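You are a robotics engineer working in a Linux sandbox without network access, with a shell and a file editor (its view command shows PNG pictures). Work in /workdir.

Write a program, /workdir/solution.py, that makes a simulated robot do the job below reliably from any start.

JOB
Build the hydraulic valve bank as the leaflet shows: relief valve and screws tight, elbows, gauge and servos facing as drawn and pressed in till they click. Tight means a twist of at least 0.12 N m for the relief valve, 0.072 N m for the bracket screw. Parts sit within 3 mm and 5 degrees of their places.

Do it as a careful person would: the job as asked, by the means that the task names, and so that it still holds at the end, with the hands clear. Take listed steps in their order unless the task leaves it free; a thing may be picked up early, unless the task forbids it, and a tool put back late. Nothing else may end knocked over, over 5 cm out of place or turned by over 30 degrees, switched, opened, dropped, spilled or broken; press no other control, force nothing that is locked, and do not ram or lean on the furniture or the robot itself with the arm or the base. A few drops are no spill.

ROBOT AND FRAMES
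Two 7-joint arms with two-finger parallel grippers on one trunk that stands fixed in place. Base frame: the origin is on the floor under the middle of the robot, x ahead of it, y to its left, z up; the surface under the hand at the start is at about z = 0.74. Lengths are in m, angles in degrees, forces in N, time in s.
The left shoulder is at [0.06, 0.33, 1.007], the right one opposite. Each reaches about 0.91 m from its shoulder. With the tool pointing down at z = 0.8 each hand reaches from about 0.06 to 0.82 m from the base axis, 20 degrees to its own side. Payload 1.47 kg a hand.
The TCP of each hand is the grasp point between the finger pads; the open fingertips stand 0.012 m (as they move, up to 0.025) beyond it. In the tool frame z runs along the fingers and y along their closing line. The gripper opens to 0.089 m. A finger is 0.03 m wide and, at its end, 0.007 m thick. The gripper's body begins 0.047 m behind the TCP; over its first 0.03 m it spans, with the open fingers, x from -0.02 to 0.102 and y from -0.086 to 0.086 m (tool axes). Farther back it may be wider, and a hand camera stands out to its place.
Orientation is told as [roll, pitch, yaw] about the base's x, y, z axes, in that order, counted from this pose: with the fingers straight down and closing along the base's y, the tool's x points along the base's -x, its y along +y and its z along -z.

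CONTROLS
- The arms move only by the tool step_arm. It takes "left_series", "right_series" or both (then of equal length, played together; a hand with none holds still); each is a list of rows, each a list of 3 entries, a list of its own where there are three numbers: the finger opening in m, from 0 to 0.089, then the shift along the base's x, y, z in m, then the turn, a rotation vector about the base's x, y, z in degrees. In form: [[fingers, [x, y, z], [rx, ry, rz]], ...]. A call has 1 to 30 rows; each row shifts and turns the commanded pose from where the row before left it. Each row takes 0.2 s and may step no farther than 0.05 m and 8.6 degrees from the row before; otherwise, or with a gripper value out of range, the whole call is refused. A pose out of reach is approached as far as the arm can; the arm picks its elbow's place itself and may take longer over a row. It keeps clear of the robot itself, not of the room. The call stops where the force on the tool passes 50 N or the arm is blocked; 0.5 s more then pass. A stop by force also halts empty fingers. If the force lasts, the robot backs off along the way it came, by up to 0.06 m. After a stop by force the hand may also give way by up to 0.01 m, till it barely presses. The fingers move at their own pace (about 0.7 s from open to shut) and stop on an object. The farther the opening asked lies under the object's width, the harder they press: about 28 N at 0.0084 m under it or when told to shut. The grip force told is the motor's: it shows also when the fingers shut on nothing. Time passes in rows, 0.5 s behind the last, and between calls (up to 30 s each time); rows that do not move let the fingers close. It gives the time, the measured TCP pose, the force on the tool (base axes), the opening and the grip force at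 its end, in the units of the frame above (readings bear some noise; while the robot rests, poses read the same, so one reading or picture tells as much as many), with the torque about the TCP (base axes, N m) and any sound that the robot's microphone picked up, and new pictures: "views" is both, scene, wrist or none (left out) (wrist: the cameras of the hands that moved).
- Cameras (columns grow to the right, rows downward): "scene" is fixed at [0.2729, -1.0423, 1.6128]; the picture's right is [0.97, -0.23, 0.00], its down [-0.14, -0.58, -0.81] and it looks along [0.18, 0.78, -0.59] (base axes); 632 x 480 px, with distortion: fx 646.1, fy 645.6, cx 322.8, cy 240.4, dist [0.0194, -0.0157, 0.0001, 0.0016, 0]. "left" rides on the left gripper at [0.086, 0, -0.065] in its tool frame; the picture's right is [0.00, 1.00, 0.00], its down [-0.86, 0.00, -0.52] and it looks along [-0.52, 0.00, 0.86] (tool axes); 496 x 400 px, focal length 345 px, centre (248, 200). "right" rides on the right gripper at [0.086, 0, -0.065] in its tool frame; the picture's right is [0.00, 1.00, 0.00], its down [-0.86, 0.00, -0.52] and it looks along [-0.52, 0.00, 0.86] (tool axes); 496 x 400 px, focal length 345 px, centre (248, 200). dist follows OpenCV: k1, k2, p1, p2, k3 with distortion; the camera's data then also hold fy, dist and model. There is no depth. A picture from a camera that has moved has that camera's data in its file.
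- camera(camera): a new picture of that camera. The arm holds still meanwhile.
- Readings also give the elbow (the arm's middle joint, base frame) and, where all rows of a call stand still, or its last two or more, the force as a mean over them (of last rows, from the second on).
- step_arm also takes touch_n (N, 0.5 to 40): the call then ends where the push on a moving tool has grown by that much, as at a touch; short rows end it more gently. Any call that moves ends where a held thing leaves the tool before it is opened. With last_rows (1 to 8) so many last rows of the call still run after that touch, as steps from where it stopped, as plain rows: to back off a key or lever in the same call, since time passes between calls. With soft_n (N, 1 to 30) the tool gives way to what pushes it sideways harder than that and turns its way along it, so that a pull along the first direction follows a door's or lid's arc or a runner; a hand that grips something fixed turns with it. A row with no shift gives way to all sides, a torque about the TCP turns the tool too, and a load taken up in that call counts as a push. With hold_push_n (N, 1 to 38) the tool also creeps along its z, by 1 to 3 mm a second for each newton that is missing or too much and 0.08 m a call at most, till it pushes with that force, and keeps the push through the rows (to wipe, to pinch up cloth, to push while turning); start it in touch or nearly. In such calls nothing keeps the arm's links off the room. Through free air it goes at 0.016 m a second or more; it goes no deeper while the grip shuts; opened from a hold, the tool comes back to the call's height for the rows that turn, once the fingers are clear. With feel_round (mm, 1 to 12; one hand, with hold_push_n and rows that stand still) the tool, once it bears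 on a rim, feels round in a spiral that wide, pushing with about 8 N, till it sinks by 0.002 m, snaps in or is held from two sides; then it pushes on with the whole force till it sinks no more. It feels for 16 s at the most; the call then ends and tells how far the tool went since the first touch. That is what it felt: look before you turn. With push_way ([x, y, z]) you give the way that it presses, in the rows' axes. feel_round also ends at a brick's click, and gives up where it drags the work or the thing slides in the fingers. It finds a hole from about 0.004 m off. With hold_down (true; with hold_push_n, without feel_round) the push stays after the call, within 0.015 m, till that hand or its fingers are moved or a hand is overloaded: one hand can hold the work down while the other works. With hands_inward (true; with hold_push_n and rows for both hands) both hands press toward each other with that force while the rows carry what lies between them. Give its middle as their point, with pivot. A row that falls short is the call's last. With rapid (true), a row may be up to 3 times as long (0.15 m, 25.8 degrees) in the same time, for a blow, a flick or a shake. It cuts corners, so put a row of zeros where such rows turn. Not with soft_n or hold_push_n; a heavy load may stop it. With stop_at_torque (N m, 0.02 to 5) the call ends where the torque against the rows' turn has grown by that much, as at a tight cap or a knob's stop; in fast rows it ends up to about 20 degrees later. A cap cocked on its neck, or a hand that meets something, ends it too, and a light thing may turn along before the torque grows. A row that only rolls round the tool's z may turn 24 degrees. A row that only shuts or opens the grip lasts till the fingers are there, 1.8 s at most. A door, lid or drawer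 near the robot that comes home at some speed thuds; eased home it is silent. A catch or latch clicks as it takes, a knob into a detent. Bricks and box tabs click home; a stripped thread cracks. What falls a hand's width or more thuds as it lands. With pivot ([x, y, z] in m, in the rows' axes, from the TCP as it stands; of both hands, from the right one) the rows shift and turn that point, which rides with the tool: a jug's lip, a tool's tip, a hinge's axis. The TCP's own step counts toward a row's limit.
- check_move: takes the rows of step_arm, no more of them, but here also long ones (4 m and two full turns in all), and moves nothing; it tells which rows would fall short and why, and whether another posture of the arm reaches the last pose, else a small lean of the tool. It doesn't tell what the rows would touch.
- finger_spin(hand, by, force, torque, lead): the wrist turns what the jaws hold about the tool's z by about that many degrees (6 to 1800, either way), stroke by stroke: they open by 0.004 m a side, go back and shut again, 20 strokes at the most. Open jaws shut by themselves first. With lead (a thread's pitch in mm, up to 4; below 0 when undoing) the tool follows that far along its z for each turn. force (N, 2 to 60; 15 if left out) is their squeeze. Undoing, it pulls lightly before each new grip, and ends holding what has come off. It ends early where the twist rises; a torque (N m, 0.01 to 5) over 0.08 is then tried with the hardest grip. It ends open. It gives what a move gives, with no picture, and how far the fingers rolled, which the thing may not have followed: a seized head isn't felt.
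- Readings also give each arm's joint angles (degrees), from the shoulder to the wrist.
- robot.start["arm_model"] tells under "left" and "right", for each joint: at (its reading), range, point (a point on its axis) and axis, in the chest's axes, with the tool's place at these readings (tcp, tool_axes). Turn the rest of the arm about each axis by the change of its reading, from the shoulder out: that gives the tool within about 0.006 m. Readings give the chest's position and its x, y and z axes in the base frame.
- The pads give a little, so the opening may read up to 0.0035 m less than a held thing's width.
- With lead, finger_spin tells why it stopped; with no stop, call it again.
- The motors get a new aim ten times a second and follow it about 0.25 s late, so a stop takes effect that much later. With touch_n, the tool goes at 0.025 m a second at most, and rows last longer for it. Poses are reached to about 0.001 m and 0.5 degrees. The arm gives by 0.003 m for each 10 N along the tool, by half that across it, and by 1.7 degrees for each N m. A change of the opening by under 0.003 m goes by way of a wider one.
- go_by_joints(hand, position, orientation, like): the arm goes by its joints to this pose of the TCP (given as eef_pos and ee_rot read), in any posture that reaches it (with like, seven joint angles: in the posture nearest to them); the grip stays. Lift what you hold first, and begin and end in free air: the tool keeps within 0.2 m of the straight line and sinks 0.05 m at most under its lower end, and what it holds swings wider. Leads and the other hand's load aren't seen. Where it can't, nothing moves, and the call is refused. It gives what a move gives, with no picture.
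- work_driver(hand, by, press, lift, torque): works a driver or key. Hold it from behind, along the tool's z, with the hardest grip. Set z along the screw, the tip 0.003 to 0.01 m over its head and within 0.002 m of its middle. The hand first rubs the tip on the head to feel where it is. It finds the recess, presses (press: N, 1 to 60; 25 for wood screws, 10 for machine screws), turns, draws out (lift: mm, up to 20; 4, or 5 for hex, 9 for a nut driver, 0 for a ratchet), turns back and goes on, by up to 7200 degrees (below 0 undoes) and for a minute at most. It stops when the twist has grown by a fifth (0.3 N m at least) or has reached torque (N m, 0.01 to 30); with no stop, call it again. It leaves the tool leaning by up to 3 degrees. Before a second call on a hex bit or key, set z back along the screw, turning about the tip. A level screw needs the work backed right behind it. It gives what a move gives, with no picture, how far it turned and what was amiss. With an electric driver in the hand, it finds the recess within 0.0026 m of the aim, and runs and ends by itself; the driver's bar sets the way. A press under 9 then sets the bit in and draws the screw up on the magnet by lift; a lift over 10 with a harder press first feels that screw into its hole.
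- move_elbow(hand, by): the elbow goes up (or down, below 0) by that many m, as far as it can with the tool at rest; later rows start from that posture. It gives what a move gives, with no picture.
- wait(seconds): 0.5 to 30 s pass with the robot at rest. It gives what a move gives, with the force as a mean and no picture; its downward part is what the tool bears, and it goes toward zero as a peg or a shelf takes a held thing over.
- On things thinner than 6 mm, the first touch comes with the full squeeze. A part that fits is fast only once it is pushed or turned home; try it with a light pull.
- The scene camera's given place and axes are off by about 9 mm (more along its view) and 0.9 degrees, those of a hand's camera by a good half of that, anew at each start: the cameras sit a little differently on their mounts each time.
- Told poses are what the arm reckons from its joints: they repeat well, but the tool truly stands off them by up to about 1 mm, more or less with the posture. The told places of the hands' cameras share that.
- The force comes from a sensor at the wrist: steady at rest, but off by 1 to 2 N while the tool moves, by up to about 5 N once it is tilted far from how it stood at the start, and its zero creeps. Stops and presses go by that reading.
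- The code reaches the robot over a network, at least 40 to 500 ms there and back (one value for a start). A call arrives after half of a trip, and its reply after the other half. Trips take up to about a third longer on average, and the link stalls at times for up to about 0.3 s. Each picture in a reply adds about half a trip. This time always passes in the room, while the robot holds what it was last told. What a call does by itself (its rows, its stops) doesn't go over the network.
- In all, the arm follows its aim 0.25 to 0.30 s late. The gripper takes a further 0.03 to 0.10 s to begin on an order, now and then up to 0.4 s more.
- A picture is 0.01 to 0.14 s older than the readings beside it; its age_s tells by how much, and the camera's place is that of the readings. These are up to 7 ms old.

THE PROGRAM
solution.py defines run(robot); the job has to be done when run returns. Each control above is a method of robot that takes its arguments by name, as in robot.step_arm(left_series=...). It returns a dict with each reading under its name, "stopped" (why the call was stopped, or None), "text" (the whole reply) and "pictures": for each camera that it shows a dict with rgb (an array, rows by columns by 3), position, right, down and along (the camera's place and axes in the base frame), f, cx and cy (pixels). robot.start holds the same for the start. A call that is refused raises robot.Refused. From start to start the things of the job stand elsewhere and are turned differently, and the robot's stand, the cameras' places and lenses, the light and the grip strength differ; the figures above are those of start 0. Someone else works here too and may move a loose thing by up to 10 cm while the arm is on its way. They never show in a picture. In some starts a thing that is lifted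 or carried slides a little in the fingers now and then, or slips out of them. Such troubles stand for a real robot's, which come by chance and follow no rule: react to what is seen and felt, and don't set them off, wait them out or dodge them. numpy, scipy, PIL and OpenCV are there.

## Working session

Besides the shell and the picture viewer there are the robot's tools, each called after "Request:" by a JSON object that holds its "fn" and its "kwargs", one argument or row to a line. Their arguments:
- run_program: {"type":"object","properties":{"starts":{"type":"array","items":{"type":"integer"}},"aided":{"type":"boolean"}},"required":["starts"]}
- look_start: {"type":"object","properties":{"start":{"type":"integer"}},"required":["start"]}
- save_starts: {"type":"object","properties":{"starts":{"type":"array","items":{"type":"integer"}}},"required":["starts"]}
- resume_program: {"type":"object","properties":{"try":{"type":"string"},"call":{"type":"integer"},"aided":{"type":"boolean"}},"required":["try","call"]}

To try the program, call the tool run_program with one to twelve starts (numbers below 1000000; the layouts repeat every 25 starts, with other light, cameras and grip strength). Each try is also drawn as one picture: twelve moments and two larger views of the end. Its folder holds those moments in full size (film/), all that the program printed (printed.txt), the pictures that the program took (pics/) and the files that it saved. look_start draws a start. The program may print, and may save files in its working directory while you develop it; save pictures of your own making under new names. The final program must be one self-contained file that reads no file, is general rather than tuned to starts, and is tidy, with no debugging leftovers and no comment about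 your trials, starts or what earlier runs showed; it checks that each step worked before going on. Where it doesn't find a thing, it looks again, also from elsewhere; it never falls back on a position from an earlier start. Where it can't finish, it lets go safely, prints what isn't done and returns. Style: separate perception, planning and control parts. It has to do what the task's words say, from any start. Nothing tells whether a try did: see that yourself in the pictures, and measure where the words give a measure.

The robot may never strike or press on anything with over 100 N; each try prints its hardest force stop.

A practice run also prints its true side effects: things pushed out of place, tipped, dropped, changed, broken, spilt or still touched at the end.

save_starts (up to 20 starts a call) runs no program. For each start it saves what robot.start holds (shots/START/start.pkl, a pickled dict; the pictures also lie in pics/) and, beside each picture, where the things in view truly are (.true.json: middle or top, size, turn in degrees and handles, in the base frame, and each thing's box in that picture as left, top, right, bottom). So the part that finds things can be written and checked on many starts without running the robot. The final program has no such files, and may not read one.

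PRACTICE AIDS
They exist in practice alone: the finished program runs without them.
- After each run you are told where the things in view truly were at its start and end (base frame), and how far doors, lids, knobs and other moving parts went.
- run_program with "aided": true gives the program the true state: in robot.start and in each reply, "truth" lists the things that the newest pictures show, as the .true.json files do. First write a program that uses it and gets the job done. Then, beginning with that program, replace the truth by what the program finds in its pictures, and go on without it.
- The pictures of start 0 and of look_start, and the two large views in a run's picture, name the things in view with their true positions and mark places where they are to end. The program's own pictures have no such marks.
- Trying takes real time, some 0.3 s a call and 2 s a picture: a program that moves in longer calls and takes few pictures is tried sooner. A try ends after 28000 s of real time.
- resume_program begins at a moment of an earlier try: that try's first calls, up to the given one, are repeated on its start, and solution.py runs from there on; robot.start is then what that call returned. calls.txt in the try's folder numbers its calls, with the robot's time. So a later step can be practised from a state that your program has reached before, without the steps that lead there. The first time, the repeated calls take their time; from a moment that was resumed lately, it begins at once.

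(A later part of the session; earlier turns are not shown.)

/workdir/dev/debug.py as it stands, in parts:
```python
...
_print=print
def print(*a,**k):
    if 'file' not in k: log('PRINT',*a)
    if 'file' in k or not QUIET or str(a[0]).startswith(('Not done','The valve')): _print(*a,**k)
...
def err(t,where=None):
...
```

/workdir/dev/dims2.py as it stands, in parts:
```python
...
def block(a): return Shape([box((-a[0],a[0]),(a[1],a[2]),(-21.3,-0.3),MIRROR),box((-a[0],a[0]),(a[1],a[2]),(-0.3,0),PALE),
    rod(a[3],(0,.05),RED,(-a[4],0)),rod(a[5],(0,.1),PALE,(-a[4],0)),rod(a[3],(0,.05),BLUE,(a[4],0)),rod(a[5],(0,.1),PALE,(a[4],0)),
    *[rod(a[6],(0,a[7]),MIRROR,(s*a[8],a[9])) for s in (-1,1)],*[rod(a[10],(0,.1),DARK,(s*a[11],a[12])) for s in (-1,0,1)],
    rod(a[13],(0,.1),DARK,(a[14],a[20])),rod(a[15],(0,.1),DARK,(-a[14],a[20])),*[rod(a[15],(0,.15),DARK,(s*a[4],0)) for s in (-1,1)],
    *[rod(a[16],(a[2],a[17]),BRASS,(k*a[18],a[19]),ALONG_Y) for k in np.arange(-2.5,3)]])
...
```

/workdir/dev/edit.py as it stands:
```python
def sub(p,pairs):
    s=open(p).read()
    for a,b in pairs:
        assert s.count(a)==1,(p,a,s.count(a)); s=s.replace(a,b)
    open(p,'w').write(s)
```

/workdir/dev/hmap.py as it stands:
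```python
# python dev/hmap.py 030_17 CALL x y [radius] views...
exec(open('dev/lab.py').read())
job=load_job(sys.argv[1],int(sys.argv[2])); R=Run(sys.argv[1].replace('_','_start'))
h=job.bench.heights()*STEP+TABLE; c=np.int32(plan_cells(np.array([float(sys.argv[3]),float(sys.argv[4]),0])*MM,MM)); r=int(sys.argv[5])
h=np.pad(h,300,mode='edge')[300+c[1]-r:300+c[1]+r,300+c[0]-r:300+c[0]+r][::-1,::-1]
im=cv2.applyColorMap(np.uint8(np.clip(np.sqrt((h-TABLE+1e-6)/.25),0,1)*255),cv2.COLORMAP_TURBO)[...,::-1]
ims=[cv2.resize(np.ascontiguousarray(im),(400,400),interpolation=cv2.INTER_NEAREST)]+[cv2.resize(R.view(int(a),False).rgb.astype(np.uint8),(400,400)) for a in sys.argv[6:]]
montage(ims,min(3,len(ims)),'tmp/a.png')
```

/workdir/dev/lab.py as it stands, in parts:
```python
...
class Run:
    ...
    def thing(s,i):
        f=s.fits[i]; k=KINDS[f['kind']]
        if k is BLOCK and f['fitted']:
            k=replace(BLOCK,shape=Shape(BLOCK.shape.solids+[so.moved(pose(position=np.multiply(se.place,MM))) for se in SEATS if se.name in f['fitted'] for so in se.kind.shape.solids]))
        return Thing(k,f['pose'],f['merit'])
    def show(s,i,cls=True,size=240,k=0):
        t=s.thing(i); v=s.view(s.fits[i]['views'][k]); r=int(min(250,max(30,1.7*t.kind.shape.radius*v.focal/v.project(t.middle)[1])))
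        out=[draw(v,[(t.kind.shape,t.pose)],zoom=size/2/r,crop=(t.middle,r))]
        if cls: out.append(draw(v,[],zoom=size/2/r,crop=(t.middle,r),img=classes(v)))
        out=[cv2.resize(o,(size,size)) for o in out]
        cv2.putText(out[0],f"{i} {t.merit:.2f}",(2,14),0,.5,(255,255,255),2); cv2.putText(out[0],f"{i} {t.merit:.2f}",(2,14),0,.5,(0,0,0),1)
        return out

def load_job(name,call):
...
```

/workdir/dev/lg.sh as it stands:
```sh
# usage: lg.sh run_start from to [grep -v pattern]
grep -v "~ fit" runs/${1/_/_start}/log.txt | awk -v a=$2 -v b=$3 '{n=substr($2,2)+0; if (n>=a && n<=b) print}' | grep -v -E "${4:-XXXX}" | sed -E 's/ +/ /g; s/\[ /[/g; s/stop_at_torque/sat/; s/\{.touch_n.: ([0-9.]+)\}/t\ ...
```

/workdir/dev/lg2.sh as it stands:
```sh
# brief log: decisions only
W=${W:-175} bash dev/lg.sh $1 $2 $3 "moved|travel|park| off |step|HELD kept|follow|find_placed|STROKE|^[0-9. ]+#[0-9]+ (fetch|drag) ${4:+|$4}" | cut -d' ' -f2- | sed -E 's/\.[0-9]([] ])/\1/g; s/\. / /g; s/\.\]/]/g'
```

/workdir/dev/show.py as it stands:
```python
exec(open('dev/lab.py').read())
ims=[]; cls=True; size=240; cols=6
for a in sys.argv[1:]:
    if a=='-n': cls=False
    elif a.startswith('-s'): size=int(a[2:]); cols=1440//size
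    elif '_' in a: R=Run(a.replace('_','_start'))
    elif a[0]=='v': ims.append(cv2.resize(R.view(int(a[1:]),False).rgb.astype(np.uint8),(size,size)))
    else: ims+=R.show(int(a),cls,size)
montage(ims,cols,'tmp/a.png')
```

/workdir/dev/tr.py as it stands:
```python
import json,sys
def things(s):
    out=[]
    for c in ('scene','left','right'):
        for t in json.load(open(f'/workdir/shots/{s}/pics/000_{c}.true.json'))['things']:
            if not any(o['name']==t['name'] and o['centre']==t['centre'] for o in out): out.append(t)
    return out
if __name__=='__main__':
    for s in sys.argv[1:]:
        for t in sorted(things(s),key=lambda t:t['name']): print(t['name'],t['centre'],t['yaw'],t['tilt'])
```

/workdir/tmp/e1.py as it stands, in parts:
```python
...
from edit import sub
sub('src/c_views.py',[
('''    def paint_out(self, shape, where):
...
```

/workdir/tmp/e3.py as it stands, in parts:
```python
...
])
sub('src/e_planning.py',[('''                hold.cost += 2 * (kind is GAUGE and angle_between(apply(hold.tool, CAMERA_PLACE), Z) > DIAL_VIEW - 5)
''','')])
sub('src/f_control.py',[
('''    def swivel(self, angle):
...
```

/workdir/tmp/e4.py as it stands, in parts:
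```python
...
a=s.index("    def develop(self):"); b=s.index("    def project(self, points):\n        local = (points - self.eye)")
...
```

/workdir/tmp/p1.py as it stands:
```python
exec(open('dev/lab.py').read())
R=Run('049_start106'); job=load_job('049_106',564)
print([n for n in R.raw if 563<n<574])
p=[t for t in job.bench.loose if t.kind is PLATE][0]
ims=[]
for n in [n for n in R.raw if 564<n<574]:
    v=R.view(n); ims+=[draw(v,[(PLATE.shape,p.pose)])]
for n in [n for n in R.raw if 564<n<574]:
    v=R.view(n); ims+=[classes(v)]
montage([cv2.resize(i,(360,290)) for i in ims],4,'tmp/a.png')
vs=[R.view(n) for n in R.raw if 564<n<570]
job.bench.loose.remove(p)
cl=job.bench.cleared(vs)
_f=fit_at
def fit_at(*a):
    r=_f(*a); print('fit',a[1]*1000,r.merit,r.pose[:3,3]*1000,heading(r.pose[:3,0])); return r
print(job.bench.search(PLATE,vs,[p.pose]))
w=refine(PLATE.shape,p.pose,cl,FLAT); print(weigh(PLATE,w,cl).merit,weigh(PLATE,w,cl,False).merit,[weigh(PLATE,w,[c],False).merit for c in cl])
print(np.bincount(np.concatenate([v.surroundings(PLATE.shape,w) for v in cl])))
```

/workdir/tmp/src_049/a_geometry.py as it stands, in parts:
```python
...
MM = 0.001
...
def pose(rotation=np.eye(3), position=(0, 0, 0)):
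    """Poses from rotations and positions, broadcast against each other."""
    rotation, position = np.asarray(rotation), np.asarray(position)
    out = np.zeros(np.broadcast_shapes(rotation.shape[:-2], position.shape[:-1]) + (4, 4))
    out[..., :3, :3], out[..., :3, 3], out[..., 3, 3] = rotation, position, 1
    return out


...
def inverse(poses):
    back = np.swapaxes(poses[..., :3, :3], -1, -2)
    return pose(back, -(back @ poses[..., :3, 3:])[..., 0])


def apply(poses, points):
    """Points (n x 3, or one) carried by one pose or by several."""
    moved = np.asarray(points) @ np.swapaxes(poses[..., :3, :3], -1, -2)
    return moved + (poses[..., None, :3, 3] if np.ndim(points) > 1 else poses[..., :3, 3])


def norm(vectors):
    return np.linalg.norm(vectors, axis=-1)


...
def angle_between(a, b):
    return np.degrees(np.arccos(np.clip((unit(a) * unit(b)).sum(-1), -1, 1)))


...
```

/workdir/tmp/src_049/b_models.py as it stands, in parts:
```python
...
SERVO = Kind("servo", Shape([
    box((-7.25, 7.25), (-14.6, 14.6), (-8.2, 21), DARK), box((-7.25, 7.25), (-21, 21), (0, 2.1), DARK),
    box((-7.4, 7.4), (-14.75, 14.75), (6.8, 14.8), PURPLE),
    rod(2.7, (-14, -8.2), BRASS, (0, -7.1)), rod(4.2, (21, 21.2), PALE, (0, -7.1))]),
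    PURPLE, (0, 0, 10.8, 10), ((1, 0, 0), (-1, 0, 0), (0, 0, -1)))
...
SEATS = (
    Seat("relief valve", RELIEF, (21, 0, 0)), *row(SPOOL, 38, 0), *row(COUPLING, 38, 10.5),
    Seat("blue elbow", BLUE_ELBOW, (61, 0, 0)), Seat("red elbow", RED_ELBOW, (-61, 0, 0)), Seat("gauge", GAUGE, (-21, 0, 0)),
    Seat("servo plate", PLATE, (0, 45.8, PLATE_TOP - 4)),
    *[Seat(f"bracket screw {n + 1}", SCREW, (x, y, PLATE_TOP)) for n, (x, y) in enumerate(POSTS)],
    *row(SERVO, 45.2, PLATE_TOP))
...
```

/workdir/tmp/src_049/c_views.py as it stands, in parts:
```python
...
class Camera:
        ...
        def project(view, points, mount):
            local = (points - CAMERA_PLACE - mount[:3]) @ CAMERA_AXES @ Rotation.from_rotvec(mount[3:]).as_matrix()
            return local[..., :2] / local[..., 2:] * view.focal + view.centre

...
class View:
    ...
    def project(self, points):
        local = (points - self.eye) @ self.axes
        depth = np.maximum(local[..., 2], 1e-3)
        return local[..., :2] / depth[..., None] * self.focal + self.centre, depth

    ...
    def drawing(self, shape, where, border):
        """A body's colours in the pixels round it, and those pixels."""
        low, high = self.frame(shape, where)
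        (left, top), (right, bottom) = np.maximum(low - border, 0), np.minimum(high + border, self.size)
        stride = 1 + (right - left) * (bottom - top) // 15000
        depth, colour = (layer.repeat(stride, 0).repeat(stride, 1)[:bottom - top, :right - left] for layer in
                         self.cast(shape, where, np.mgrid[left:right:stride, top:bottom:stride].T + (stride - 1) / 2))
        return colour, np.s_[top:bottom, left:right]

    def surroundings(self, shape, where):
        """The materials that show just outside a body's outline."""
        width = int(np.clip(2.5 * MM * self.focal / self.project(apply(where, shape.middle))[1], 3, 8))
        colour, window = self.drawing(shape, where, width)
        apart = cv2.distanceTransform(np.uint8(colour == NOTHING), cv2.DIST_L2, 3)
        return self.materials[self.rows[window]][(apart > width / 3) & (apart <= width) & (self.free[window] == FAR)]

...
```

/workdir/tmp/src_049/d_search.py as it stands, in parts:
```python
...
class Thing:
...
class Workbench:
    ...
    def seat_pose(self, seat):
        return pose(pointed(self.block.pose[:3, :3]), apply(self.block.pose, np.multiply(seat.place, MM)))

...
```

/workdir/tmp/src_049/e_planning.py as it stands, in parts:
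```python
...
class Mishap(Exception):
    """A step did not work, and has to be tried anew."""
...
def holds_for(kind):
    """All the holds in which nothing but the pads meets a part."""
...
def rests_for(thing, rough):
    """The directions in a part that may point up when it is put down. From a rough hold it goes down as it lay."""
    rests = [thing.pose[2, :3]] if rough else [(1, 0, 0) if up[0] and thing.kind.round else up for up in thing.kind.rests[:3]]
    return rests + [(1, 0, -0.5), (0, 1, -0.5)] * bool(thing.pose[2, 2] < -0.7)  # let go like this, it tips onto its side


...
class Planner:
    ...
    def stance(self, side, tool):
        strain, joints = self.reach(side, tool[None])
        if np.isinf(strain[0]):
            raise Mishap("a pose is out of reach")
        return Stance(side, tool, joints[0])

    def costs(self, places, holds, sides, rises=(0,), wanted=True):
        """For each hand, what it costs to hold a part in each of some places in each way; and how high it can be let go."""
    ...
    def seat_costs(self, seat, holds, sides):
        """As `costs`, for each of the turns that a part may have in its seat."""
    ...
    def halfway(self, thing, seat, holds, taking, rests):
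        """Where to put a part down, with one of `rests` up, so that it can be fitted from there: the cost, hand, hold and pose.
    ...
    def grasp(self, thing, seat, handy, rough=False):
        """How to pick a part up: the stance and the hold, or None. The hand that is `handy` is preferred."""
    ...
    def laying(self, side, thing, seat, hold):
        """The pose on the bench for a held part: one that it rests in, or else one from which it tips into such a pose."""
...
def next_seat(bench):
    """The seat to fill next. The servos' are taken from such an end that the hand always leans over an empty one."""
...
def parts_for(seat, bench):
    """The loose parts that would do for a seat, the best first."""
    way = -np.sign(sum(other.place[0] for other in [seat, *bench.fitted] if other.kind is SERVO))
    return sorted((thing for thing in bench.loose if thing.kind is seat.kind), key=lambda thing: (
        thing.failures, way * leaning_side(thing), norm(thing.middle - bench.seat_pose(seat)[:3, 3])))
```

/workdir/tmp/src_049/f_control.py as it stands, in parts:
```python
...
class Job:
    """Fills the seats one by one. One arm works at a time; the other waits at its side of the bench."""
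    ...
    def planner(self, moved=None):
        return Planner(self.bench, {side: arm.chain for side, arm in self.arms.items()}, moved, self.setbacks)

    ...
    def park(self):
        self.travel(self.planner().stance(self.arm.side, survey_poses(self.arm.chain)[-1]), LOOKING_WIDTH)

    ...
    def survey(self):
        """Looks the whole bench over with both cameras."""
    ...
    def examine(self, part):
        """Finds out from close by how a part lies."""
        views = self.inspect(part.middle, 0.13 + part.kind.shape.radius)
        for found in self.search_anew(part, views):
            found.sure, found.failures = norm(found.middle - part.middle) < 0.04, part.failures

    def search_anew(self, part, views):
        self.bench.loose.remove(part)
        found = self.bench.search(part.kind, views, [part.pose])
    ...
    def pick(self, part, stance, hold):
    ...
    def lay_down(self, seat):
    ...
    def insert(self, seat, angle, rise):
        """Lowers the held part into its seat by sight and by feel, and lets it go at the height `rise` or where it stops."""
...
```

```bash
cd /workdir; cat > tmp/p2.py <<'E'
exec(open('dev/lab.py').read())
job=load_job('049_104',1100)
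seat=next_seat(job.bench); part=parts_for(seat,job.bench)[0]; print(seat.name,part.pose, job.setbacks, part.failures)
pl=job.planner(part); holds=holds_for(SERVO)
sc=pl.seat_costs(seat,holds,pl.chains)[0]
tk=pl.costs(part.pose[None],holds,pl.chains)[0]
for side in sc:
    for i,h in enumerate(holds):
        if np.isfinite(sc[side][0,i]): print(side,i,round(h.width*1000),round(angle_between(h.tool[:3,2],-Z)),h.tool[:3,2].round(2),inverse(h.tool)[:3,3]*1000,sc[side][0,i].round(1),tk[side][0,i].round(1))
print(job.bench.block.pose, job.bench.seat_pose(seat))
E
python tmp/p2.py | awk 'NR<8 || NR%4==0' | head -60; bash dev/lg2.sh 049_104 1040 1072 | cut -c1-170
```

```text
servo 1 [[ 0.   -0.87 -0.5   0.59]
 [-0.01  0.5  -0.87  0.09]
 [ 1.    0.   -0.    0.75]
 [ 0.    0.    0.    1.  ]] 1 0
left 0 29 0 [ 0.  0. -1.] [-0.  -0.  29.7] 0.4 inf
left 1 29 0 [ 0.  0. -1.] [-0.  -0.  31.7] 0.4 inf
left 2 29 0 [ 0.  0. -1.] [-0.  -0.  33.2] 0.4 inf
left 3 29 0 [ 0.  0. -1.] [ 8.  -0.  30.7] 1.3 inf
left 7 29 0 [ 0.  0. -1.] [-12.5  -0.   32.7] 0.3 inf
left 11 29 10 [ 0.17  0.   -0.98] [ 2.17 -0.   31.51] 0.2 inf
left 15 29 10 [ 0.17  0.   -0.98] [13.17 -0.   32.01] 2.7 inf
left 19 29 10 [ 0.17  0.   -0.98] [-11.03  -0.    34.51] 0.2 inf
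left 33 29 20 [ 0.34  0.   -0.94] [-3.72 -0.   29.95] 1.4 inf
left 37 29 20 [ 0.34  0.   -0.94] [-8.72 -0.   32.95] 0.9 inf
left 50 29 25 [ 0.42  0.   -0.91] [13.28 -0.   29.53] 1.3 inf
left 65 29 30 [ 0.5   0.   -0.87] [14.25 -0.   29.03] 1.5 inf
left 86 29 50 [ 0.77  0.   -0.64] [17.58 -0.   26.24] 1.9 inf
left 116 29 0 [ 0.  0. -1.] [-0.  -0.  33.2] 0.9 inf
left 120 29 0 [ 0.  0. -1.] [-11.   -0.   32.2] 3.6 inf
left 137 29 10 [ 0.17  0.   -0.98] [ 5.83 -0.   30.51] 0.5 inf
left 153 29 20 [ 0.34  0.   -0.94] [-4.28 -0.   30.95] 0.6 inf
left 157 29 20 [ 0.34  0.   -0.94] [ 6.72 -0.   31.45] 1.6 inf
left 170 29 25 [ 0.42  0.   -0.91] [-5.28 -0.   30.53] 0.7 inf
left 175 29 25 [ 0.42  0.   -0.91] [-17.78  -0.    31.53] 3.7 inf
left 186 29 30 [ 0.5   0.   -0.87] [-14.25  -0.    29.03] 1.5 inf
left 191 29 30 [ 0.5   0.   -0.87] [-19.45  -0.    33.03] 0.8 inf
left 198 29 40 [ 0.64  0.   -0.77] [-21.03  -0.    30.78] 1.2 inf
left 204 29 50 [ 0.77  0.   -0.64] [-22.08  -0.    28.24] 1.6 inf
left 210 29 65 [ 0.91  0.   -0.42] [-22.33  -0.    24.99] 2.6 inf
left 228 29 0 [ 0.  0. -1.] [-0.  -0.  33.2] 0.4 inf
left 232 29 0 [ 0.  0. -1.] [-8.  -0.  34.2] 0.4 inf
left 236 29 0 [ 0.  0. -1.] [-13.   -0.   37.2] 0.3 inf
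left 240 29 10 [ 0.17  0.   -0.98] [ 2.78 -0.   36.46] 0.2 inf
left 244 29 10 [ 0.17  0.   -0.98] [-8.22 -0.   35.46] 0.2 inf
left 258 29 20 [ 0.34  0.   -0.94] [ 5.47 -0.   32.24] 0.4 inf
left 262 29 20 [ 0.34  0.   -0.94] [-2.53 -0.   33.24] 0.4 inf
left 266 29 20 [ 0.34  0.   -0.94] [-7.53 -0.   36.24] 0.4 inf
left 280 29 25 [ 0.42  0.   -0.91] [ 6.76 -0.   35.2 ] 0.6 inf
left 284 29 25 [ 0.42  0.   -0.91] [-4.24 -0.   34.2 ] 1.1 inf
left 298 29 30 [ 0.5   0.   -0.87] [ 8.   -0.   31.06] 0.8 inf
left 302 29 30 [ 0.5   0.   -0.87] [-0.   -0.   32.06] 1.8 inf
left 306 29 30 [ 0.5   0.   -0.87] [-5.   -0.   35.06] 1.8 inf
left 320 29 40 [ 0.64  0.   -0.77] [18.28 -0.   30.46] 1.3 inf
left 368 29 0 [ 0.  0. -1.] [-0.  -0.  33.2] 0.9 inf
left 372 29 0 [ 0.  0. -1.] [-8.  -0.  34.2] 1.8 inf
left 389 29 10 [ 0.17  0.   -0.98] [-2.78 -0.   34.96] 0.5 inf
left 393 29 10 [ 0.17  0.   -0.98] [ 8.22 -0.   35.46] 0.5 inf
left 409 29 20 [ 0.34  0.   -0.94] [-5.47 -0.   34.24] 0.6 inf
left 413 29 20 [ 0.34  0.   -0.94] [ 5.53 -0.   34.74] 0.6 inf
left 417 29 20 [ 0.34  0.   -0.94] [-18.67  -0.    37.24] 0.6 inf
left 431 29 25 [ 0.42  0.   -0.91] [ 1.24 -0.   32.7 ] 1.2 inf
left 435 29 25 [ 0.42  0.   -0.91] [-19.26  -0.    34.7 ] 0.7 inf
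left 449 29 30 [ 0.5   0.   -0.87] [-8.   -0.   33.06] 0.8 inf
left 453 29 30 [ 0.5   0.   -0.87] [ 3.   -0.   33.56] 1.8 inf
left 457 29 30 [ 0.5   0.   -0.87] [-21.2   -0.    36.06] 0.8 inf
left 470 29 40 [ 0.64  0.   -0.77] [-21.28  -0.    31.96] 1.2 inf
left 477 29 50 [ 0.77  0.   -0.64] [-20.26  -0.    28.49] 1.6 inf
left 481 29 50 [ 0.77  0.   -0.64] [-25.46  -0.    32.49] 1.6 inf
left 487 29 65 [ 0.91  0.   -0.42] [-27.5   -0.    27.97] 2.6 inf
left 510 15 0 [ 0.  0. -1.] [-0.   -0.   34.98] 1.1 inf
#1045 ~ seated 227 (v1045) servo m0.68 [683 -37 797] yaw-94 up[0 0 100] e[-0 -0 -1] tyaw-94 tilt0
#1049 check servo 2
#1050 ~ seated 229 (v1050) servo m0.64 [683 -36 797] yaw-94 up[0 0 100] e[0 0 -0] tyaw-94 tilt0
#1050 fill servo 1
#1050 examine servo m0.85 [648 348 747] yaw-101 up[-100 0 0] e[0 0 0] tyaw-65 tilt90
#1059 = search (servo m0.89 [649 348 746] yaw-98 up[-100 0 0] e[0 0 -0] tyaw-65 tilt90) 
#1059 fetch servo m0.89 [649 348 746] yaw-98 up[-100 0 0] e[0 0 -0] tyaw-65 tilt90 servo 1
#1059 = grasp (left [636 374 767] tilt65 q[-29 46 5 102 74 66 -144], hold w29 slant25 [-6 0 35]) 
#1069 = squaring 0 
#1071 = seating (0, 0) 
#1071 insert servo 1 0 0
#1072  go_b [635 374 812] f [-1 -0 -0] tz0.22 gap0 g22 j7 -140 stopped: the held thing left the tool
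#1072 PRINT servo 1: the part has slipped out of the fingers
#1072 look_for servo
```

```bash
cd /workdir; sed -n '/^@dataclass/,$p' src/b_models.py | sed -n '/class Kind/,$p' | cut -c1-170
```

```text
class Kind:
    """A kind of thing. Its z axis points up when it is fitted."""
    name: str
    shape: Shape
    colour: int                  # the colour that it is spotted by,
    mark: tuple                  # where the patch of that colour is, and its radius
    rests: tuple = ((0, 0, 1),)  # its directions that may point up when it lies on the bench
    round: bool = False
    floors: tuple = (0,)         # heights over the bench that it may lie at


ALONG_Y = turn(X, -90)
BLOCK_TOP = 21.3
POSTS = ((-67, 50), (67, 50))
BORES = ((-36, 38), (0, 38), (36, 38))

BLOCK = Kind("valve block", Shape([
    box((-80, 80), (-14, 60.3), (-BLOCK_TOP, -0.3), MIRROR), box((-80, 80), (-14, 60.3), (-0.3, 0), PALE),
    *[solid for x, colour in ((-61, RED), (61, BLUE)) for solid in (
        rod(10.9, (0, 0.05), colour, (x, 0)), rod(6.4, (0, 0.1), PALE, (x, 0)), rod(3.3, (0, 0.15), DARK, (x, 0)))],
    *[rod(5.1, (0, 32), MIRROR, at) for at in POSTS],
    *[rod(5.3, (0, 0.1), DARK, at) for at in BORES],
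    rod(4.4, (0, 0.1), DARK, (21, 0)), rod(3.4, (0, 0.1), DARK, (-21, 0)),
    *[rod(3.5, (60.3, 71), BRASS, (x + side, 11.4), ALONG_Y) for x, _ in BORES for side in (-7, 7)]]),
    BLUE, (61, 0, 0, 10))

STAND = Kind("tool stand", Shape([
    box((-57, 140), (-33, 33), (0, 70), MIRROR), rod(11, (90, 126), BRASS), rod(14, (126, 195), BRASS),
    box((68, 98), (-15, 30), (70, 116), MIRROR), box((64, 102), (-21, 21), (116, 225), GREEN)]),
    BRASS, (0, 0, 155, 14))

PLATE = Kind("servo plate", Shape([
    box((-44.4, 44.4), (-23.6, -16.4), (0, 4), GREEN), box((-44.4, 44.4), (15.6, 23.6), (0, 4), GREEN),
    box((-27.6, -8.2), (-23.6, 23.6), (0, 4), GREEN), box((8.2, 27.6), (-23.6, 23.6), (0, 4), GREEN),
    Solid([(44.4, -23.6), (52, -23.6), (77.5, -8.8), (77.5, 23.6), (44.4, 23.6)], (0, 4), GREEN),
    Solid([(-44.4, 23.6), (-77.5, 23.6), (-77.5, -8.8), (-52, -23.6), (-44.4, -23.6)], (0, 4), GREEN),
    *[rod(3.2, (4, 4.1), MIRROR, (x, 4.1)) for x, _ in POSTS]]),
    GREEN, (0, 3, 4, 40), floors=(14, 4))

PLATE_REST = (box((-58, 58), (-42, 42), (0, 14), WOOD), box((-41, 41), (-42, 42), (0, 5), WOOD))  # its ribs, and its floor

SERVO = Kind("servo", Shape([
    box((-7.25, 7.25), (-14.6, 14.6), (-8.2, 21), DARK), box((-7.25, 7.25), (-21, 21), (0, 2.1), DARK),
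    box((-7.4, 7.4), (-14.75, 14.75), (6.8, 14.8), PURPLE),
    rod(2.7, (-14, -8.2), BRASS, (0, -7.1)), rod(4.2, (21, 21.2), PALE, (0, -7.1))]),
    PURPLE, (0, 0, 10.8, 10), ((1, 0, 0), (-1, 0, 0), (0, 0, -1)))

SERVO_MARKS = Shape([box((-7.25, 7.25), (-14.6, 14.6), (-8.2, 21), MIRROR), *SERVO.shape.solids[3:]])
SERVO_DOT = np.array([0, -7.1, 21.2])

RED_ELBOW, BLUE_ELBOW = (Kind(name + " elbow", Shape([
    rod(2.8, (-10, 0), BRASS), box((-5.9, 5.9), (-5.9, 5.9), (0, 9.5), BRASS), box((-5.9, 5.9), (-5.9, 5.9), (9.5, 18), colour),
    rod(4.2, (-12, -5.9), BRASS, (0, -11.7), ALONG_Y), rod(5.4, (-15, -12), colour, (0, -11.7), ALONG_Y)]),
    colour, (0, -3, 13, 7), ((1, 0, 0), (-1, 0, 0), (0, -1, 0), (0, 0, -1))) for name, colour in (("red", RED), ("blue", BLUE)))

GAUGE = Kind("gauge", Shape([
    rod(2.8, (-9, 0), BRASS), rod(5, (0, 7), BRASS), rod(13.8, (7, 19), STEEL), rod(12.5, (19, 19.1), PALE)]),
    PALE, (0, 0, 16, 12), ((0, 0, 1), (0, 0, -1), (1, 0, 0)), round=True)

RELIEF = Kind("relief valve", Shape([rod(3.8, (-8, 0), BRASS), rod(6.3, (0, 8), BRASS), rod(11.2, (8, 20), DARK)]),
              DARK, (0, 0, 14, 11), ((0, 0, 1), (0, 0, -1), (1, 0, 0), (16, 0, 7.4)), round=True)

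SPOOL = Kind("spool", Shape([rod(4.8, (-16, 0), BRASS), rod(7.3, (0, 10.5), BRASS), rod(3, (10.5, 16.2), BRASS)]),
             BRASS, (0, 0, 2, 8), ((0, 0, 1), (16, 0, 2.5)), round=True)

COUPLING = Kind("coupling", Shape([rod(7.4, (0, 16.5), ORANGE), rod(3, (-0.05, 16.55), MIRROR)]),
                ORANGE, (0, 0, 8, 8), ((0, 0, 1), (1, 0, 0)), round=True)

SCREW = Kind("bracket screw", Shape([rod(2.4, (-12, 0), GREY), rod(4.5, (0, 4), GREY)]),
             GREY, (0, 0, 1, 4), ((0, 0, 1), (0, 0, -1), (12, 0, 2.1)), round=True)

PARTS = (PLATE, SERVO, RED_ELBOW, BLUE_ELBOW, COUPLING, RELIEF, GAUGE, SPOOL, SCREW)
NEEDLE = -138.6


@dataclass(eq=False)
class Seat:
    """A place on the block, in mm, and the kind of part that belongs there."""
    name: str
    kind: Kind
    place: tuple


def row(kind, y, z):
    return [Seat(f"{kind.name} {n + 1}", kind, (x, y, z)) for n, (x, _) in enumerate(BORES)]


PLATE_TOP = 36.8
SEATS = (
    Seat("relief valve", RELIEF, (21, 0, 0)), *row(SPOOL, 38, 0), *row(COUPLING, 38, 10.5),
    Seat("blue elbow", BLUE_ELBOW, (61, 0, 0)), Seat("red elbow", RED_ELBOW, (-61, 0, 0)), Seat("gauge", GAUGE, (-21, 0, 0)),
    Seat("servo plate", PLATE, (0, 45.8, PLATE_TOP - 4)),
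    *[Seat(f"bracket screw {n + 1}", SCREW, (x, y, PLATE_TOP)) for n, (x, y) in enumerate(POSTS)],
    *row(SERVO, 45.2, PLATE_TOP))

CAMERA_PLACE = np.array([0.086, 0, -0.065])
CAMERA_PITCH = 31.13
CAMERA_AXES = turn(Y, -CAMERA_PITCH) @ turn(Z, 90)
FINGER_HALF_WIDTH = 15.7


def finger_reach(gap):
    """How far the fingertips stand beyond the TCP at this opening."""
    return np.sqrt(0.055 ** 2 - (gap / 2 - 0.009) ** 2) - 0.0305


def finger_solids(gap):
    """Tip, shank, knuckle and links of each finger."""
    g, tip, width = gap / 2 / MM, finger_reach(gap) / MM, (-FINGER_HALF_WIDTH, FINGER_HALF_WIDTH)
    solids = []
    for s in (-1, 1):
        link = [(s * y, z) for y, z in ((g + 2, tip - 42), (8, -47), (8, -70), (g + 44, -70), (g + 44, -48), (g + 17, tip - 36))]
        solids += [box(width, (s * g, s * (g + 7)), (tip - 12, tip), DARK),
                   box(width, (s * g, s * (g + 13)), (tip - 42, tip - 11), DARK),
                   box((-18, 18), (s * (g + 2), s * (g + 19)), (tip - 54, tip - 30), DARK),
                   Solid(cv2.convexHull(np.float32(link))[:, 0], (-16, 16), DARK, np.array([Y, Z, X]).T)]
    return solids


HAND_BODY = Shape([
    Solid([(-21, -47), (-26, -80), (-39, -110), (-39, -160), (39, -160), (39, -110), (27, -47)], (-55, 55), PALE, turn(X, 90)),
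    box((-59, -30), (-25, 25), (-127, -83), DARK),
    Solid([(30, -115), (30, -135), (104, -112), (116, -88), (82, -62), (68, -80)], (-18, 18), DARK, turn(X, 90)),
    rod(41, (-290, -160), PALE)])
```

```bash
cd /workdir; cat > tmp/e.py <<'E'
import sys; sys.path.insert(0,'dev')
from edit import sub
sub('src/c_views.py',[("stride = 1 + (right - left) * (bottom - top) // 15000","stride = 1 + int(np.sqrt((right - left) * (bottom - top) / 12000))"),
("width = int(np.clip(2.5 * MM * self.focal / self.project(apply(where, shape.middle))[1], 3, 8))",
 "width = int(np.clip(max(2.5 * MM, shape.radius / 14) * self.focal / self.project(apply(where, shape.middle))[1], 3, 12))")])
E
cp src/c_views.py tmp/c_old.py; python tmp/e.py; python tmp/p1.py; grep -h "search (servo plate" runs/04[5689]_start*/log.txt | grep -o "m0\.[0-9]*" | sort | uniq -c | tr '\n' ' '; cat dev/findtest.py | head -40
```

```text
[564, 567, 569, 571, 573]
fit [980.  48. 758.] 0.12187858109477001 [969.76  70.46 754.05] -86.3199361514951
fit [804.   0. 758.] 0.8669770878502392 [797.24  14.32 754.19] -67.59711742924127
fit [686. -40. 758.] 0.31119721796189764 [664.57 -60.45 761.31] -52.77939795150465
[Thing(kind=Kind(name='servo plate', shape=<__main__.Shape object at 0x7fb6d64b6210>, colour=7, mark=(0, 3, 4, 40), rests=((0, 0, 1),), round=False, floors=(14, 4)), pose=array([[ 0.38,  0.92, -0.  ,  0.8 ],
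       [-0.92,  0.38,  0.  ,  0.01],
       [ 0.  ,  0.  ,  1.  ,  0.75],
       [ 0.  ,  0.  ,  0.  ,  1.  ]]), merit=np.float64(0.8669770878502392), support=np.float64(153.13965757889517), sure=False, failures=0)]
0.8660819653066537 0.8677592810136483 [np.float64(0.7837056808782815), np.float64(0.9655621142561929)]
[5847 4205   13   15   14    0    0    8  244]
      1 m0.42       1 m0.44       1 m0.45       3 m0.46       2 m0.49       5 m0.50       3 m0.51       3 m0.52       3 m0.53       3 m0.54       2 m0.55       2 m0.56       2 m0.57       2 m0.58       2 m0.59       3 m0.61       1 m0.62       2 m0.64       2 m0.65       2 m0.66       3 m0.67       2 m0.68       3 m0.69       2 m0.70       3 m0.71       3 m0.72       3 m0.73       2 m0.80       1 m0.81 exec(open('dev/lab.py').read())
NAMES={BLOCK:'valve block',PLATE:'servo plate',SERVO:'valve servo',RED_ELBOW:'red elbow',BLUE_ELBOW:'blue elbow',GAUGE:'pressure gauge',RELIEF:'relief valve',SPOOL:'valve spool',COUPLING:'shaft coupling',SCREW:'bracket screw',STAND:'x'}
_fit=fit_at; FITS=[]
def fit_at(*a):
    FITS.append(_fit(*a)); return FITS[-1]
IMS=[]
for s in [int(a) for a in sys.argv[1:]] or STARTS:
    cams,V,T=survey(s); vs=[v.develop() for h in V for v in V[h]]; t0=time.time(); out=[]; FITS.clear()
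    W=Workbench(); W.survey(vs); ALL=[t for t in [W.block,W.stand]+W.loose if t]
    for k in (BLOCK,STAND)+PARTS:
        found=[t for t in ALL if t.kind is k]
        tr=[t for t in T if t['name']==NAMES[k]]; txt=[]
        for f in found:
            e=min([(norm(f.middle[:2]-t['centre'][:2])*1000,angle_between(f.pose[:3,2],Z)-t['tilt']) for t in tr] or [(0,0)])
            txt.append(f"{f.merit:.2f}"+(f"(e{e[0]:.0f},t{e[1]:.0f})" if (e[0]>4.5 or abs(e[1])>8) and k is not SCREW else ''))
            if k is GAUGE:
                d=read_dial(f,vs); txt.append(f"n{wrap(heading(d.pose[:3,0])-tr[0]['yaw']):.0f}" if d else 'nodial')
        wrong=[r.merit for r in FITS if r.kind is k and all(norm(r.middle-f.middle)>max(0.012,k.shape.radius*.8) for f in found)]
        out.append(k.name.split()[-1][:3]+':'+','.join(txt)+('!MISSING' if W.missing(k)>0 or not found else '')+(f"/{max(wrong):.2f}" if wrong and max(wrong)>0.3 else ''))
    print(s,f"{time.time()-t0:.0f}s",' '.join(out))
    pickle.dump(dict(outline=W.outline,furniture=W.furniture,things=[(f.kind.name,f.pose) for f in ALL]),open(f'tmp/found{s}.pkl','wb'))
    h=(W.heights()-TABLE)*1000; im=cv2.applyColorMap(np.uint8(np.clip(np.sqrt(np.maximum(h,0))*15,0,255)),cv2.COLORMAP_TURBO)[...,::-1].copy()
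    cv2.polylines(im,[W.outline*2],True,(255,255,255),2); im=im[350:1150,200:1450][::-1,::-1]; IMS.append(cv2.resize(im,None,fx=.32,fy=.32,interpolation=cv2.INTER_AREA))
montage(IMS,4,f'tmp/f{sys.argv[1] if sys.argv[1:] else 0}.png')
```

```bash
cd /workdir; sed -i 's/^    h=(W.heights.*$//; s/^    cv2.polylines(im.*$//; s/^montage(IMS.*$//' dev/findtest.py; (python dev/findtest.py 0 4 8 11 12 13 14 > tmp/ft1.txt 2>&1 &  python dev/findtest.py 15 16 17 19 20 23 24 > tmp/ft2.txt 2>&1; wait); cat tmp/ft1.txt tmp/ft2.txt | cut -c1-260
```

```text
0 11s blo:0.94/0.45 sta:0.63 pla:0.85 ser:0.83,0.78,0.73 elb:0.75(e6,t0) elb:0.67 cou:0.85,0.84,0.81 val:0.78 gau:0.89,n-0 spo:0.85,0.84,0.74 scr:0.67,0.58/0.52
4 15s blo:0.94/0.50 sta:0.75 pla:0.82 ser:0.81,0.79,0.79 elb:0.70 elb:0.50 cou:0.86,0.74,0.74 val:0.87 gau:0.89,n-1 spo:0.81,0.81,0.81 scr:0.73,0.68
8 15s blo:0.94/0.44 sta:0.62/0.32 pla:0.89 ser:0.83,0.82,0.80 elb:0.69 elb:0.67 cou:0.86,0.82,0.81 val:0.90 gau:0.83,n1 spo:0.91,0.89,0.85 scr:0.64,0.61
11 17s blo:0.95/0.64 sta:0.76 pla:0.83 ser:0.87,0.80,0.74 elb:0.67 elb:0.66 cou:0.80,0.79,0.78 val:0.85 gau:0.90,n1 spo:0.86,0.84,0.71 scr:0.69,0.69
12 14s blo:0.93/0.33 sta:0.79 pla:0.89 ser:0.85,0.85,0.81 elb:0.74 elb:0.68 cou:0.85,0.85,0.75 val:0.82 gau:0.91,n1/0.32 spo:0.88,0.88,0.86/0.32 scr:0.60,0.58/0.45
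13 14s blo:0.94/0.55 sta:0.49 pla:0.90 ser:0.82,0.79,0.77 elb:0.70 elb:0.71(e5,t0) cou:0.80,0.78,0.78 val:0.73 gau:0.86,n-0 spo:0.83,0.68,0.53 scr:0.70,0.70
14 22s blo:0.94/0.63 sta:0.70 pla:0.85 ser:0.83,0.82,0.82 elb:0.74 elb:0.70 cou:0.83,0.79,0.78 val:0.82/0.43 gau:0.87,n0 spo:0.88,0.84,0.84 scr:0.75,0.74
15 14s blo:0.95/0.54 sta:0.59 pla:0.68 ser:0.83,0.83,0.82 elb:0.70 elb:0.63 cou:0.83,0.79,0.79 val:0.87 gau:0.76,nodial spo:0.90,0.85,0.81 scr:0.67,0.66
16 14s blo:0.93/0.43 sta:0.77/0.39 pla:0.91 ser:0.85,0.82,0.79 elb:0.65 elb:0.73(e6,t0)/0.63 cou:0.80,0.79,0.76 val:0.85 gau:0.92,n0 spo:0.90,0.89,0.87 scr:0.62,0.59
17 17s blo:0.92/0.56 sta:0.67/0.37 pla:0.85 ser:0.83,0.81,0.68 elb:0.69 elb:0.48(e570,t-0) cou:0.84,0.83,0.78 val:0.90 gau:0.89,n0 spo:0.87,0.87,0.86 scr:0.63,0.59
19 13s blo:0.94/0.46 sta:0.83 pla:0.86 ser:0.83,0.82,0.78 elb:0.73 elb:0.70 cou:0.81,0.79,0.77 val:0.87 gau:0.88,n-0/0.37 spo:0.84,0.82,0.82 scr:0.76,0.61
20 16s blo:0.88/0.49 sta:0.77 pla:0.85 ser:0.83,0.82,0.81 elb:0.70 elb:0.67 cou:0.85,0.83,0.83 val:0.83 gau:0.87,n-0 spo:0.85,0.85,0.82 scr:0.65,0.65
23 20s blo:0.94/0.50 sta:0.48 pla:0.89 ser:0.87,0.85,0.84/0.36 elb:0.71 elb:0.67 cou:0.81,0.80,0.79 val:0.86 gau:0.89,n0 spo:0.88,0.87,0.87 scr:0.68,0.65/0.50
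24 22s blo:0.94/0.44 sta:0.51 pla:0.84 ser:0.80,0.80,0.79 elb:0.67 elb:0.55(e7,t-10) cou:0.79,0.77,0.74 val:0.81 gau:0.85,n-0 spo:0.85,0.82,0.80 scr:0.69!MISSING
```

```bash
cd /workdir; bash dev/lg2.sh 049_118 330 440 | cut -c1-170 | head -50
```

```text
593 #331 = seating (90, 0.005) 
593 #331 insert blue elbow 90 0.005
631 #360 check blue elbow
631 #361 ~ seated 110 (v361) blue elbow m0.83 [571 -189 760] yaw1 up[0 0 100] e[-0 -1 -2] tyaw0 tilt0
631 #361 fasten blue elbow -93.44
631 #361 = last_grip (right [571 -189 795] tilt0 q[15 25 0 114 0 41 -76], hold w12 slant0 [0 0 35], -93.44) 
635 #364 ~ seated 112 (v364) blue elbow m0.76 [571 -189 760] yaw1 up[0 0 100] e[-0 -1 -2] tyaw0 tilt0
652 #372 check blue elbow
652 #373 ~ seated 114 (v373) blue elbow m0.71 [571 -190 759] yaw-92 up[0 0 100] e[-0 -0 -2] tyaw-93 tilt0
652 #373 fill red elbow
652 #373 examine red elbow m0.67 [778 -151 753] yaw-114 up[-6 98 17] e[-2 -1 3] tyaw-120 tilt90
660 #379 = search (red elbow m0.75 [779 -155 745] yaw-177 up[-100 0 0] e[1 -1 -0] tyaw-120 tilt90) 
660 #379 fetch red elbow m0.75 [779 -155 745] yaw-177 up[-100 0 0] e[1 -1 -0] tyaw-120 tilt90 red elbow
660 #379 = grasp None 
660 #379 = dragging None 
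660 #379 = grasp None 
660 #379 PRINT red elbow: there is no way to take hold of the red elbow
660 #379 examine red elbow m0.75 [779 -155 745] yaw-177 up[-100 0 0] e[1 -1 -0] tyaw-120 tilt90
670 #385 = search (red elbow m0.68 [779 -156 745] yaw125 up[-100 0 0] e[0 -2 -0] tyaw-120 tilt90) 
670 #385 fetch red elbow m0.68 [779 -156 745] yaw125 up[-100 0 0] e[0 -2 -0] tyaw-120 tilt90 red elbow
670 #385 = grasp None 
670 #385 = dragging None 
670 #385 = grasp None 
670 #385 PRINT red elbow: there is no way to take hold of the red elbow
670 #385 examine red elbow m0.68 [779 -156 745] yaw125 up[-100 0 0] e[0 -2 -0] tyaw-120 tilt90
679 #391 = search (red elbow m0.74 [779 -155 745] yaw-166 up[-100 0 0] e[1 -1 -0] tyaw-120 tilt90) 
679 #391 fetch red elbow m0.74 [779 -155 745] yaw-166 up[-100 0 0] e[1 -1 -0] tyaw-120 tilt90 red elbow
679 #391 = grasp None 
679 #391 = grasp None 
679 #391 PRINT red elbow: there is no way to take hold of the red elbow
679 #391 look_for red elbow
679 #391 survey
736 #434 examine red elbow m0.69 [777 -151 755] yaw-116 up[-6 100 0] e[-2 -1 4] tyaw-120 tilt90
```

```bash
cd /workdir; bash dev/lg2.sh 049_118 434 520 | cut -c1-170 | head -14; python dev/hmap.py 049_118 379 779 -155 120; cp tmp/a.png tmp/b.png; python dev/hmap.py 049_118 440 779 -155 120; cp tmp/a.png tmp/c.png; python dev/show.py 049_118 -s480 v377 v379; python - <<'E'
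import cv2,numpy as np
ims=[cv2.imread(f'/workdir/tmp/{n}.png') for n in 'bca']
ims=[cv2.resize(i,(int(i.shape[1]*360/i.shape[0]),360)) for i in ims]
cv2.imwrite('/workdir/tmp/a.png',np.hstack(ims))
E
```

```text
736 #434 examine red elbow m0.69 [777 -151 755] yaw-116 up[-6 100 0] e[-2 -1 4] tyaw-120 tilt90
762 #441 = search (red elbow m0.82 [778 -154 745] yaw156 up[-100 0 0] e[-0 -0 -0] tyaw-120 tilt90) 
762 #441 fetch red elbow m0.82 [778 -154 745] yaw156 up[-100 0 0] e[-0 -0 -0] tyaw-120 tilt90 red elbow
762 #441 = grasp (right [772 -146 770] tilt25 q[22 56 -6 73 -22 36 60], hold w21 slant65 [-2 4 26]) [19s]
795 #451 = squaring 0 
797 #453 = seating None 
797 #453 lay_down red elbow
797 #453 = laying [639 -375 745] up[-100 0 0] [9s]
819 #460 examine red elbow m0.00 [639 -375 745] yaw-90 up[-100 0 0] e[-141 -231 -45] tyaw-122 tilt90
830 #467 = search (red elbow m0.81 [639 -377 744] yaw-35 up[-100 0 0] e[-1 -0 -1] tyaw-7 tilt90) 
830 #467 fetch red elbow m0.81 [639 -377 744] yaw-35 up[-100 0 0] e[-1 -0 -1] tyaw-7 tilt90 red elbow
830 #467 = grasp (right [634 -405 766 ] tilt65 q[-31 63 5 69 49 90 -138], hold w21 slant25 [-7 4 35]) [6s]
851 #476 = squaring 0 
853 #478 = seating (0, 0) Traceback (most recent call last):
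  File "/workdir/dev/show.py", line 7, in <module>
    elif a[0]=='v': ims.append(cv2.resize(R.view(int(a[1:]),False).rgb.astype(np.uint8),(size,size)))
                                          ~~~~~~^^^^^^^^^^^^^^^^^^
  File "<string>", line 52, in view
KeyError: 377
```

View /workdir/tmp/a.png

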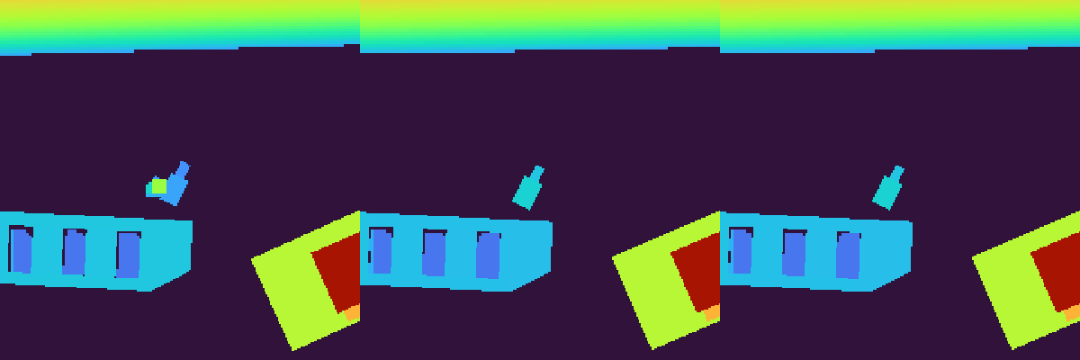

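```bash
cd /workdir; cat > tmp/e.py <<'E'
import sys; sys.path.insert(0,'dev')
from edit import sub
sub('src/b_models.py',[("SERVO_DOT = np.array([0, -7.1, 21.2])\n","SERVO_DOT = np.array([0, -7.1, 21.2])\nSERVO_ON_SHAFT = (0, -5.8, 19)  # what points up when it stands on its shaft and an edge\n")])
sub('src/e_planning.py',[("""    rests = [thing.pose[2, :3]] if rough else [(1, 0, 0) if up[0] and thing.kind.round else up for up in thing.kind.rests[:3]]
""","""    rests = [(1, 0, 0) if up[0] and thing.kind.round else up for up in thing.kind.rests[:3]] + [SERVO_ON_SHAFT] * (thing.kind is SERVO)
    rests = [thing.pose[2, :3]] if rough else rests
""")])
sub('src/f_control.py',[("""            found.sure, found.failures = norm(found.middle - part.middle) < 0.04, part.failures
""","""            found.sure, found.failures = norm(found.middle - part.middle) < 0.04, part.failures
        if self.lost_at is not None:
            raise Mishap(f"the {part.kind.name} is not where it was")
""")])
E
python tmp/e.py
cat > tmp/p3.py <<'E'
exec(open('dev/lab.py').read())
job=load_job('049_104',1100)
seat=next_seat(job.bench); part=parts_for(seat,job.bench)[0]
pl=job.planner(part); t=time.time(); st,h=pl.grasp(part,seat,'left'); print(time.time()-t,st.side,angle_between(st.tool[:3,2],-Z),angle_between(h.tool[:3,2],-Z),inverse(h.tool)[:3,3]*1000)
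w=pl.laying(st.side,part,seat,h); print(w, angle_between((w@h.tool)[:3,2],-Z))
E
python tmp/p3.py
cat > dev/exp_stand.py <<'E'
def rests_for(thing, rough): return [SERVO_ON_SHAFT] if thing.pose[2,2]<0.5 else [(1,0,0),(-1,0,0)]
def build(self):
    for self.arm in self.arms.values(): self.park()
    self.survey()
    seat=SEATS[-2]
    for part in [t for t in self.bench.loose if t.kind is SERVO]:
      for k in range(2):
        try:
            at=part.middle
            self.examine(part); part=min((t for t in self.bench.loose if t.kind is SERVO),key=lambda t:norm(t.middle-at))
            _print('seen',show(part))
            self.setbacks=0; pl=self.planner(part); holds=holds_for(SERVO)
            taking=pl.costs(part.pose[None],holds,pl.chains)[0]
            least={s:c[0]+[h.cost for h in holds] for s,c in taking.items()}
            if k==0: _,side,i,_=pl.halfway(part,seat,holds,least,rests_for(part,False)); g=pl.stance(side,part.pose@holds[i].tool),holds[i]
            else: g=pl.grasp(part,seat,self.arm.side)
            _print('grasp',show(g))
            self.pick(part,*g); self.arm.robot.camera(camera=self.arm.side); _print('held',err(Thing(SERVO,self.arm.tool@self.arm.held.pose)))
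            self.lay_down(seat); part=self.bench.loose[-1]
        except Mishap as m: _print('MISHAP',m); break
Job.build=build
E
python dev/build.py dev/exp_stand.py
```

```text
11.412567615509033 left 60.248618113766085 29.999999999999993 [-4.5  -0.   34.06]
[[ 0.87 -0.48 -0.15  0.64]
 [ 0.5   0.83  0.25  0.11]
 [ 0.   -0.29  0.96  0.75]
 [ 0.    0.    0.    1.  ]] 34.07627533646958
2366 lines
```

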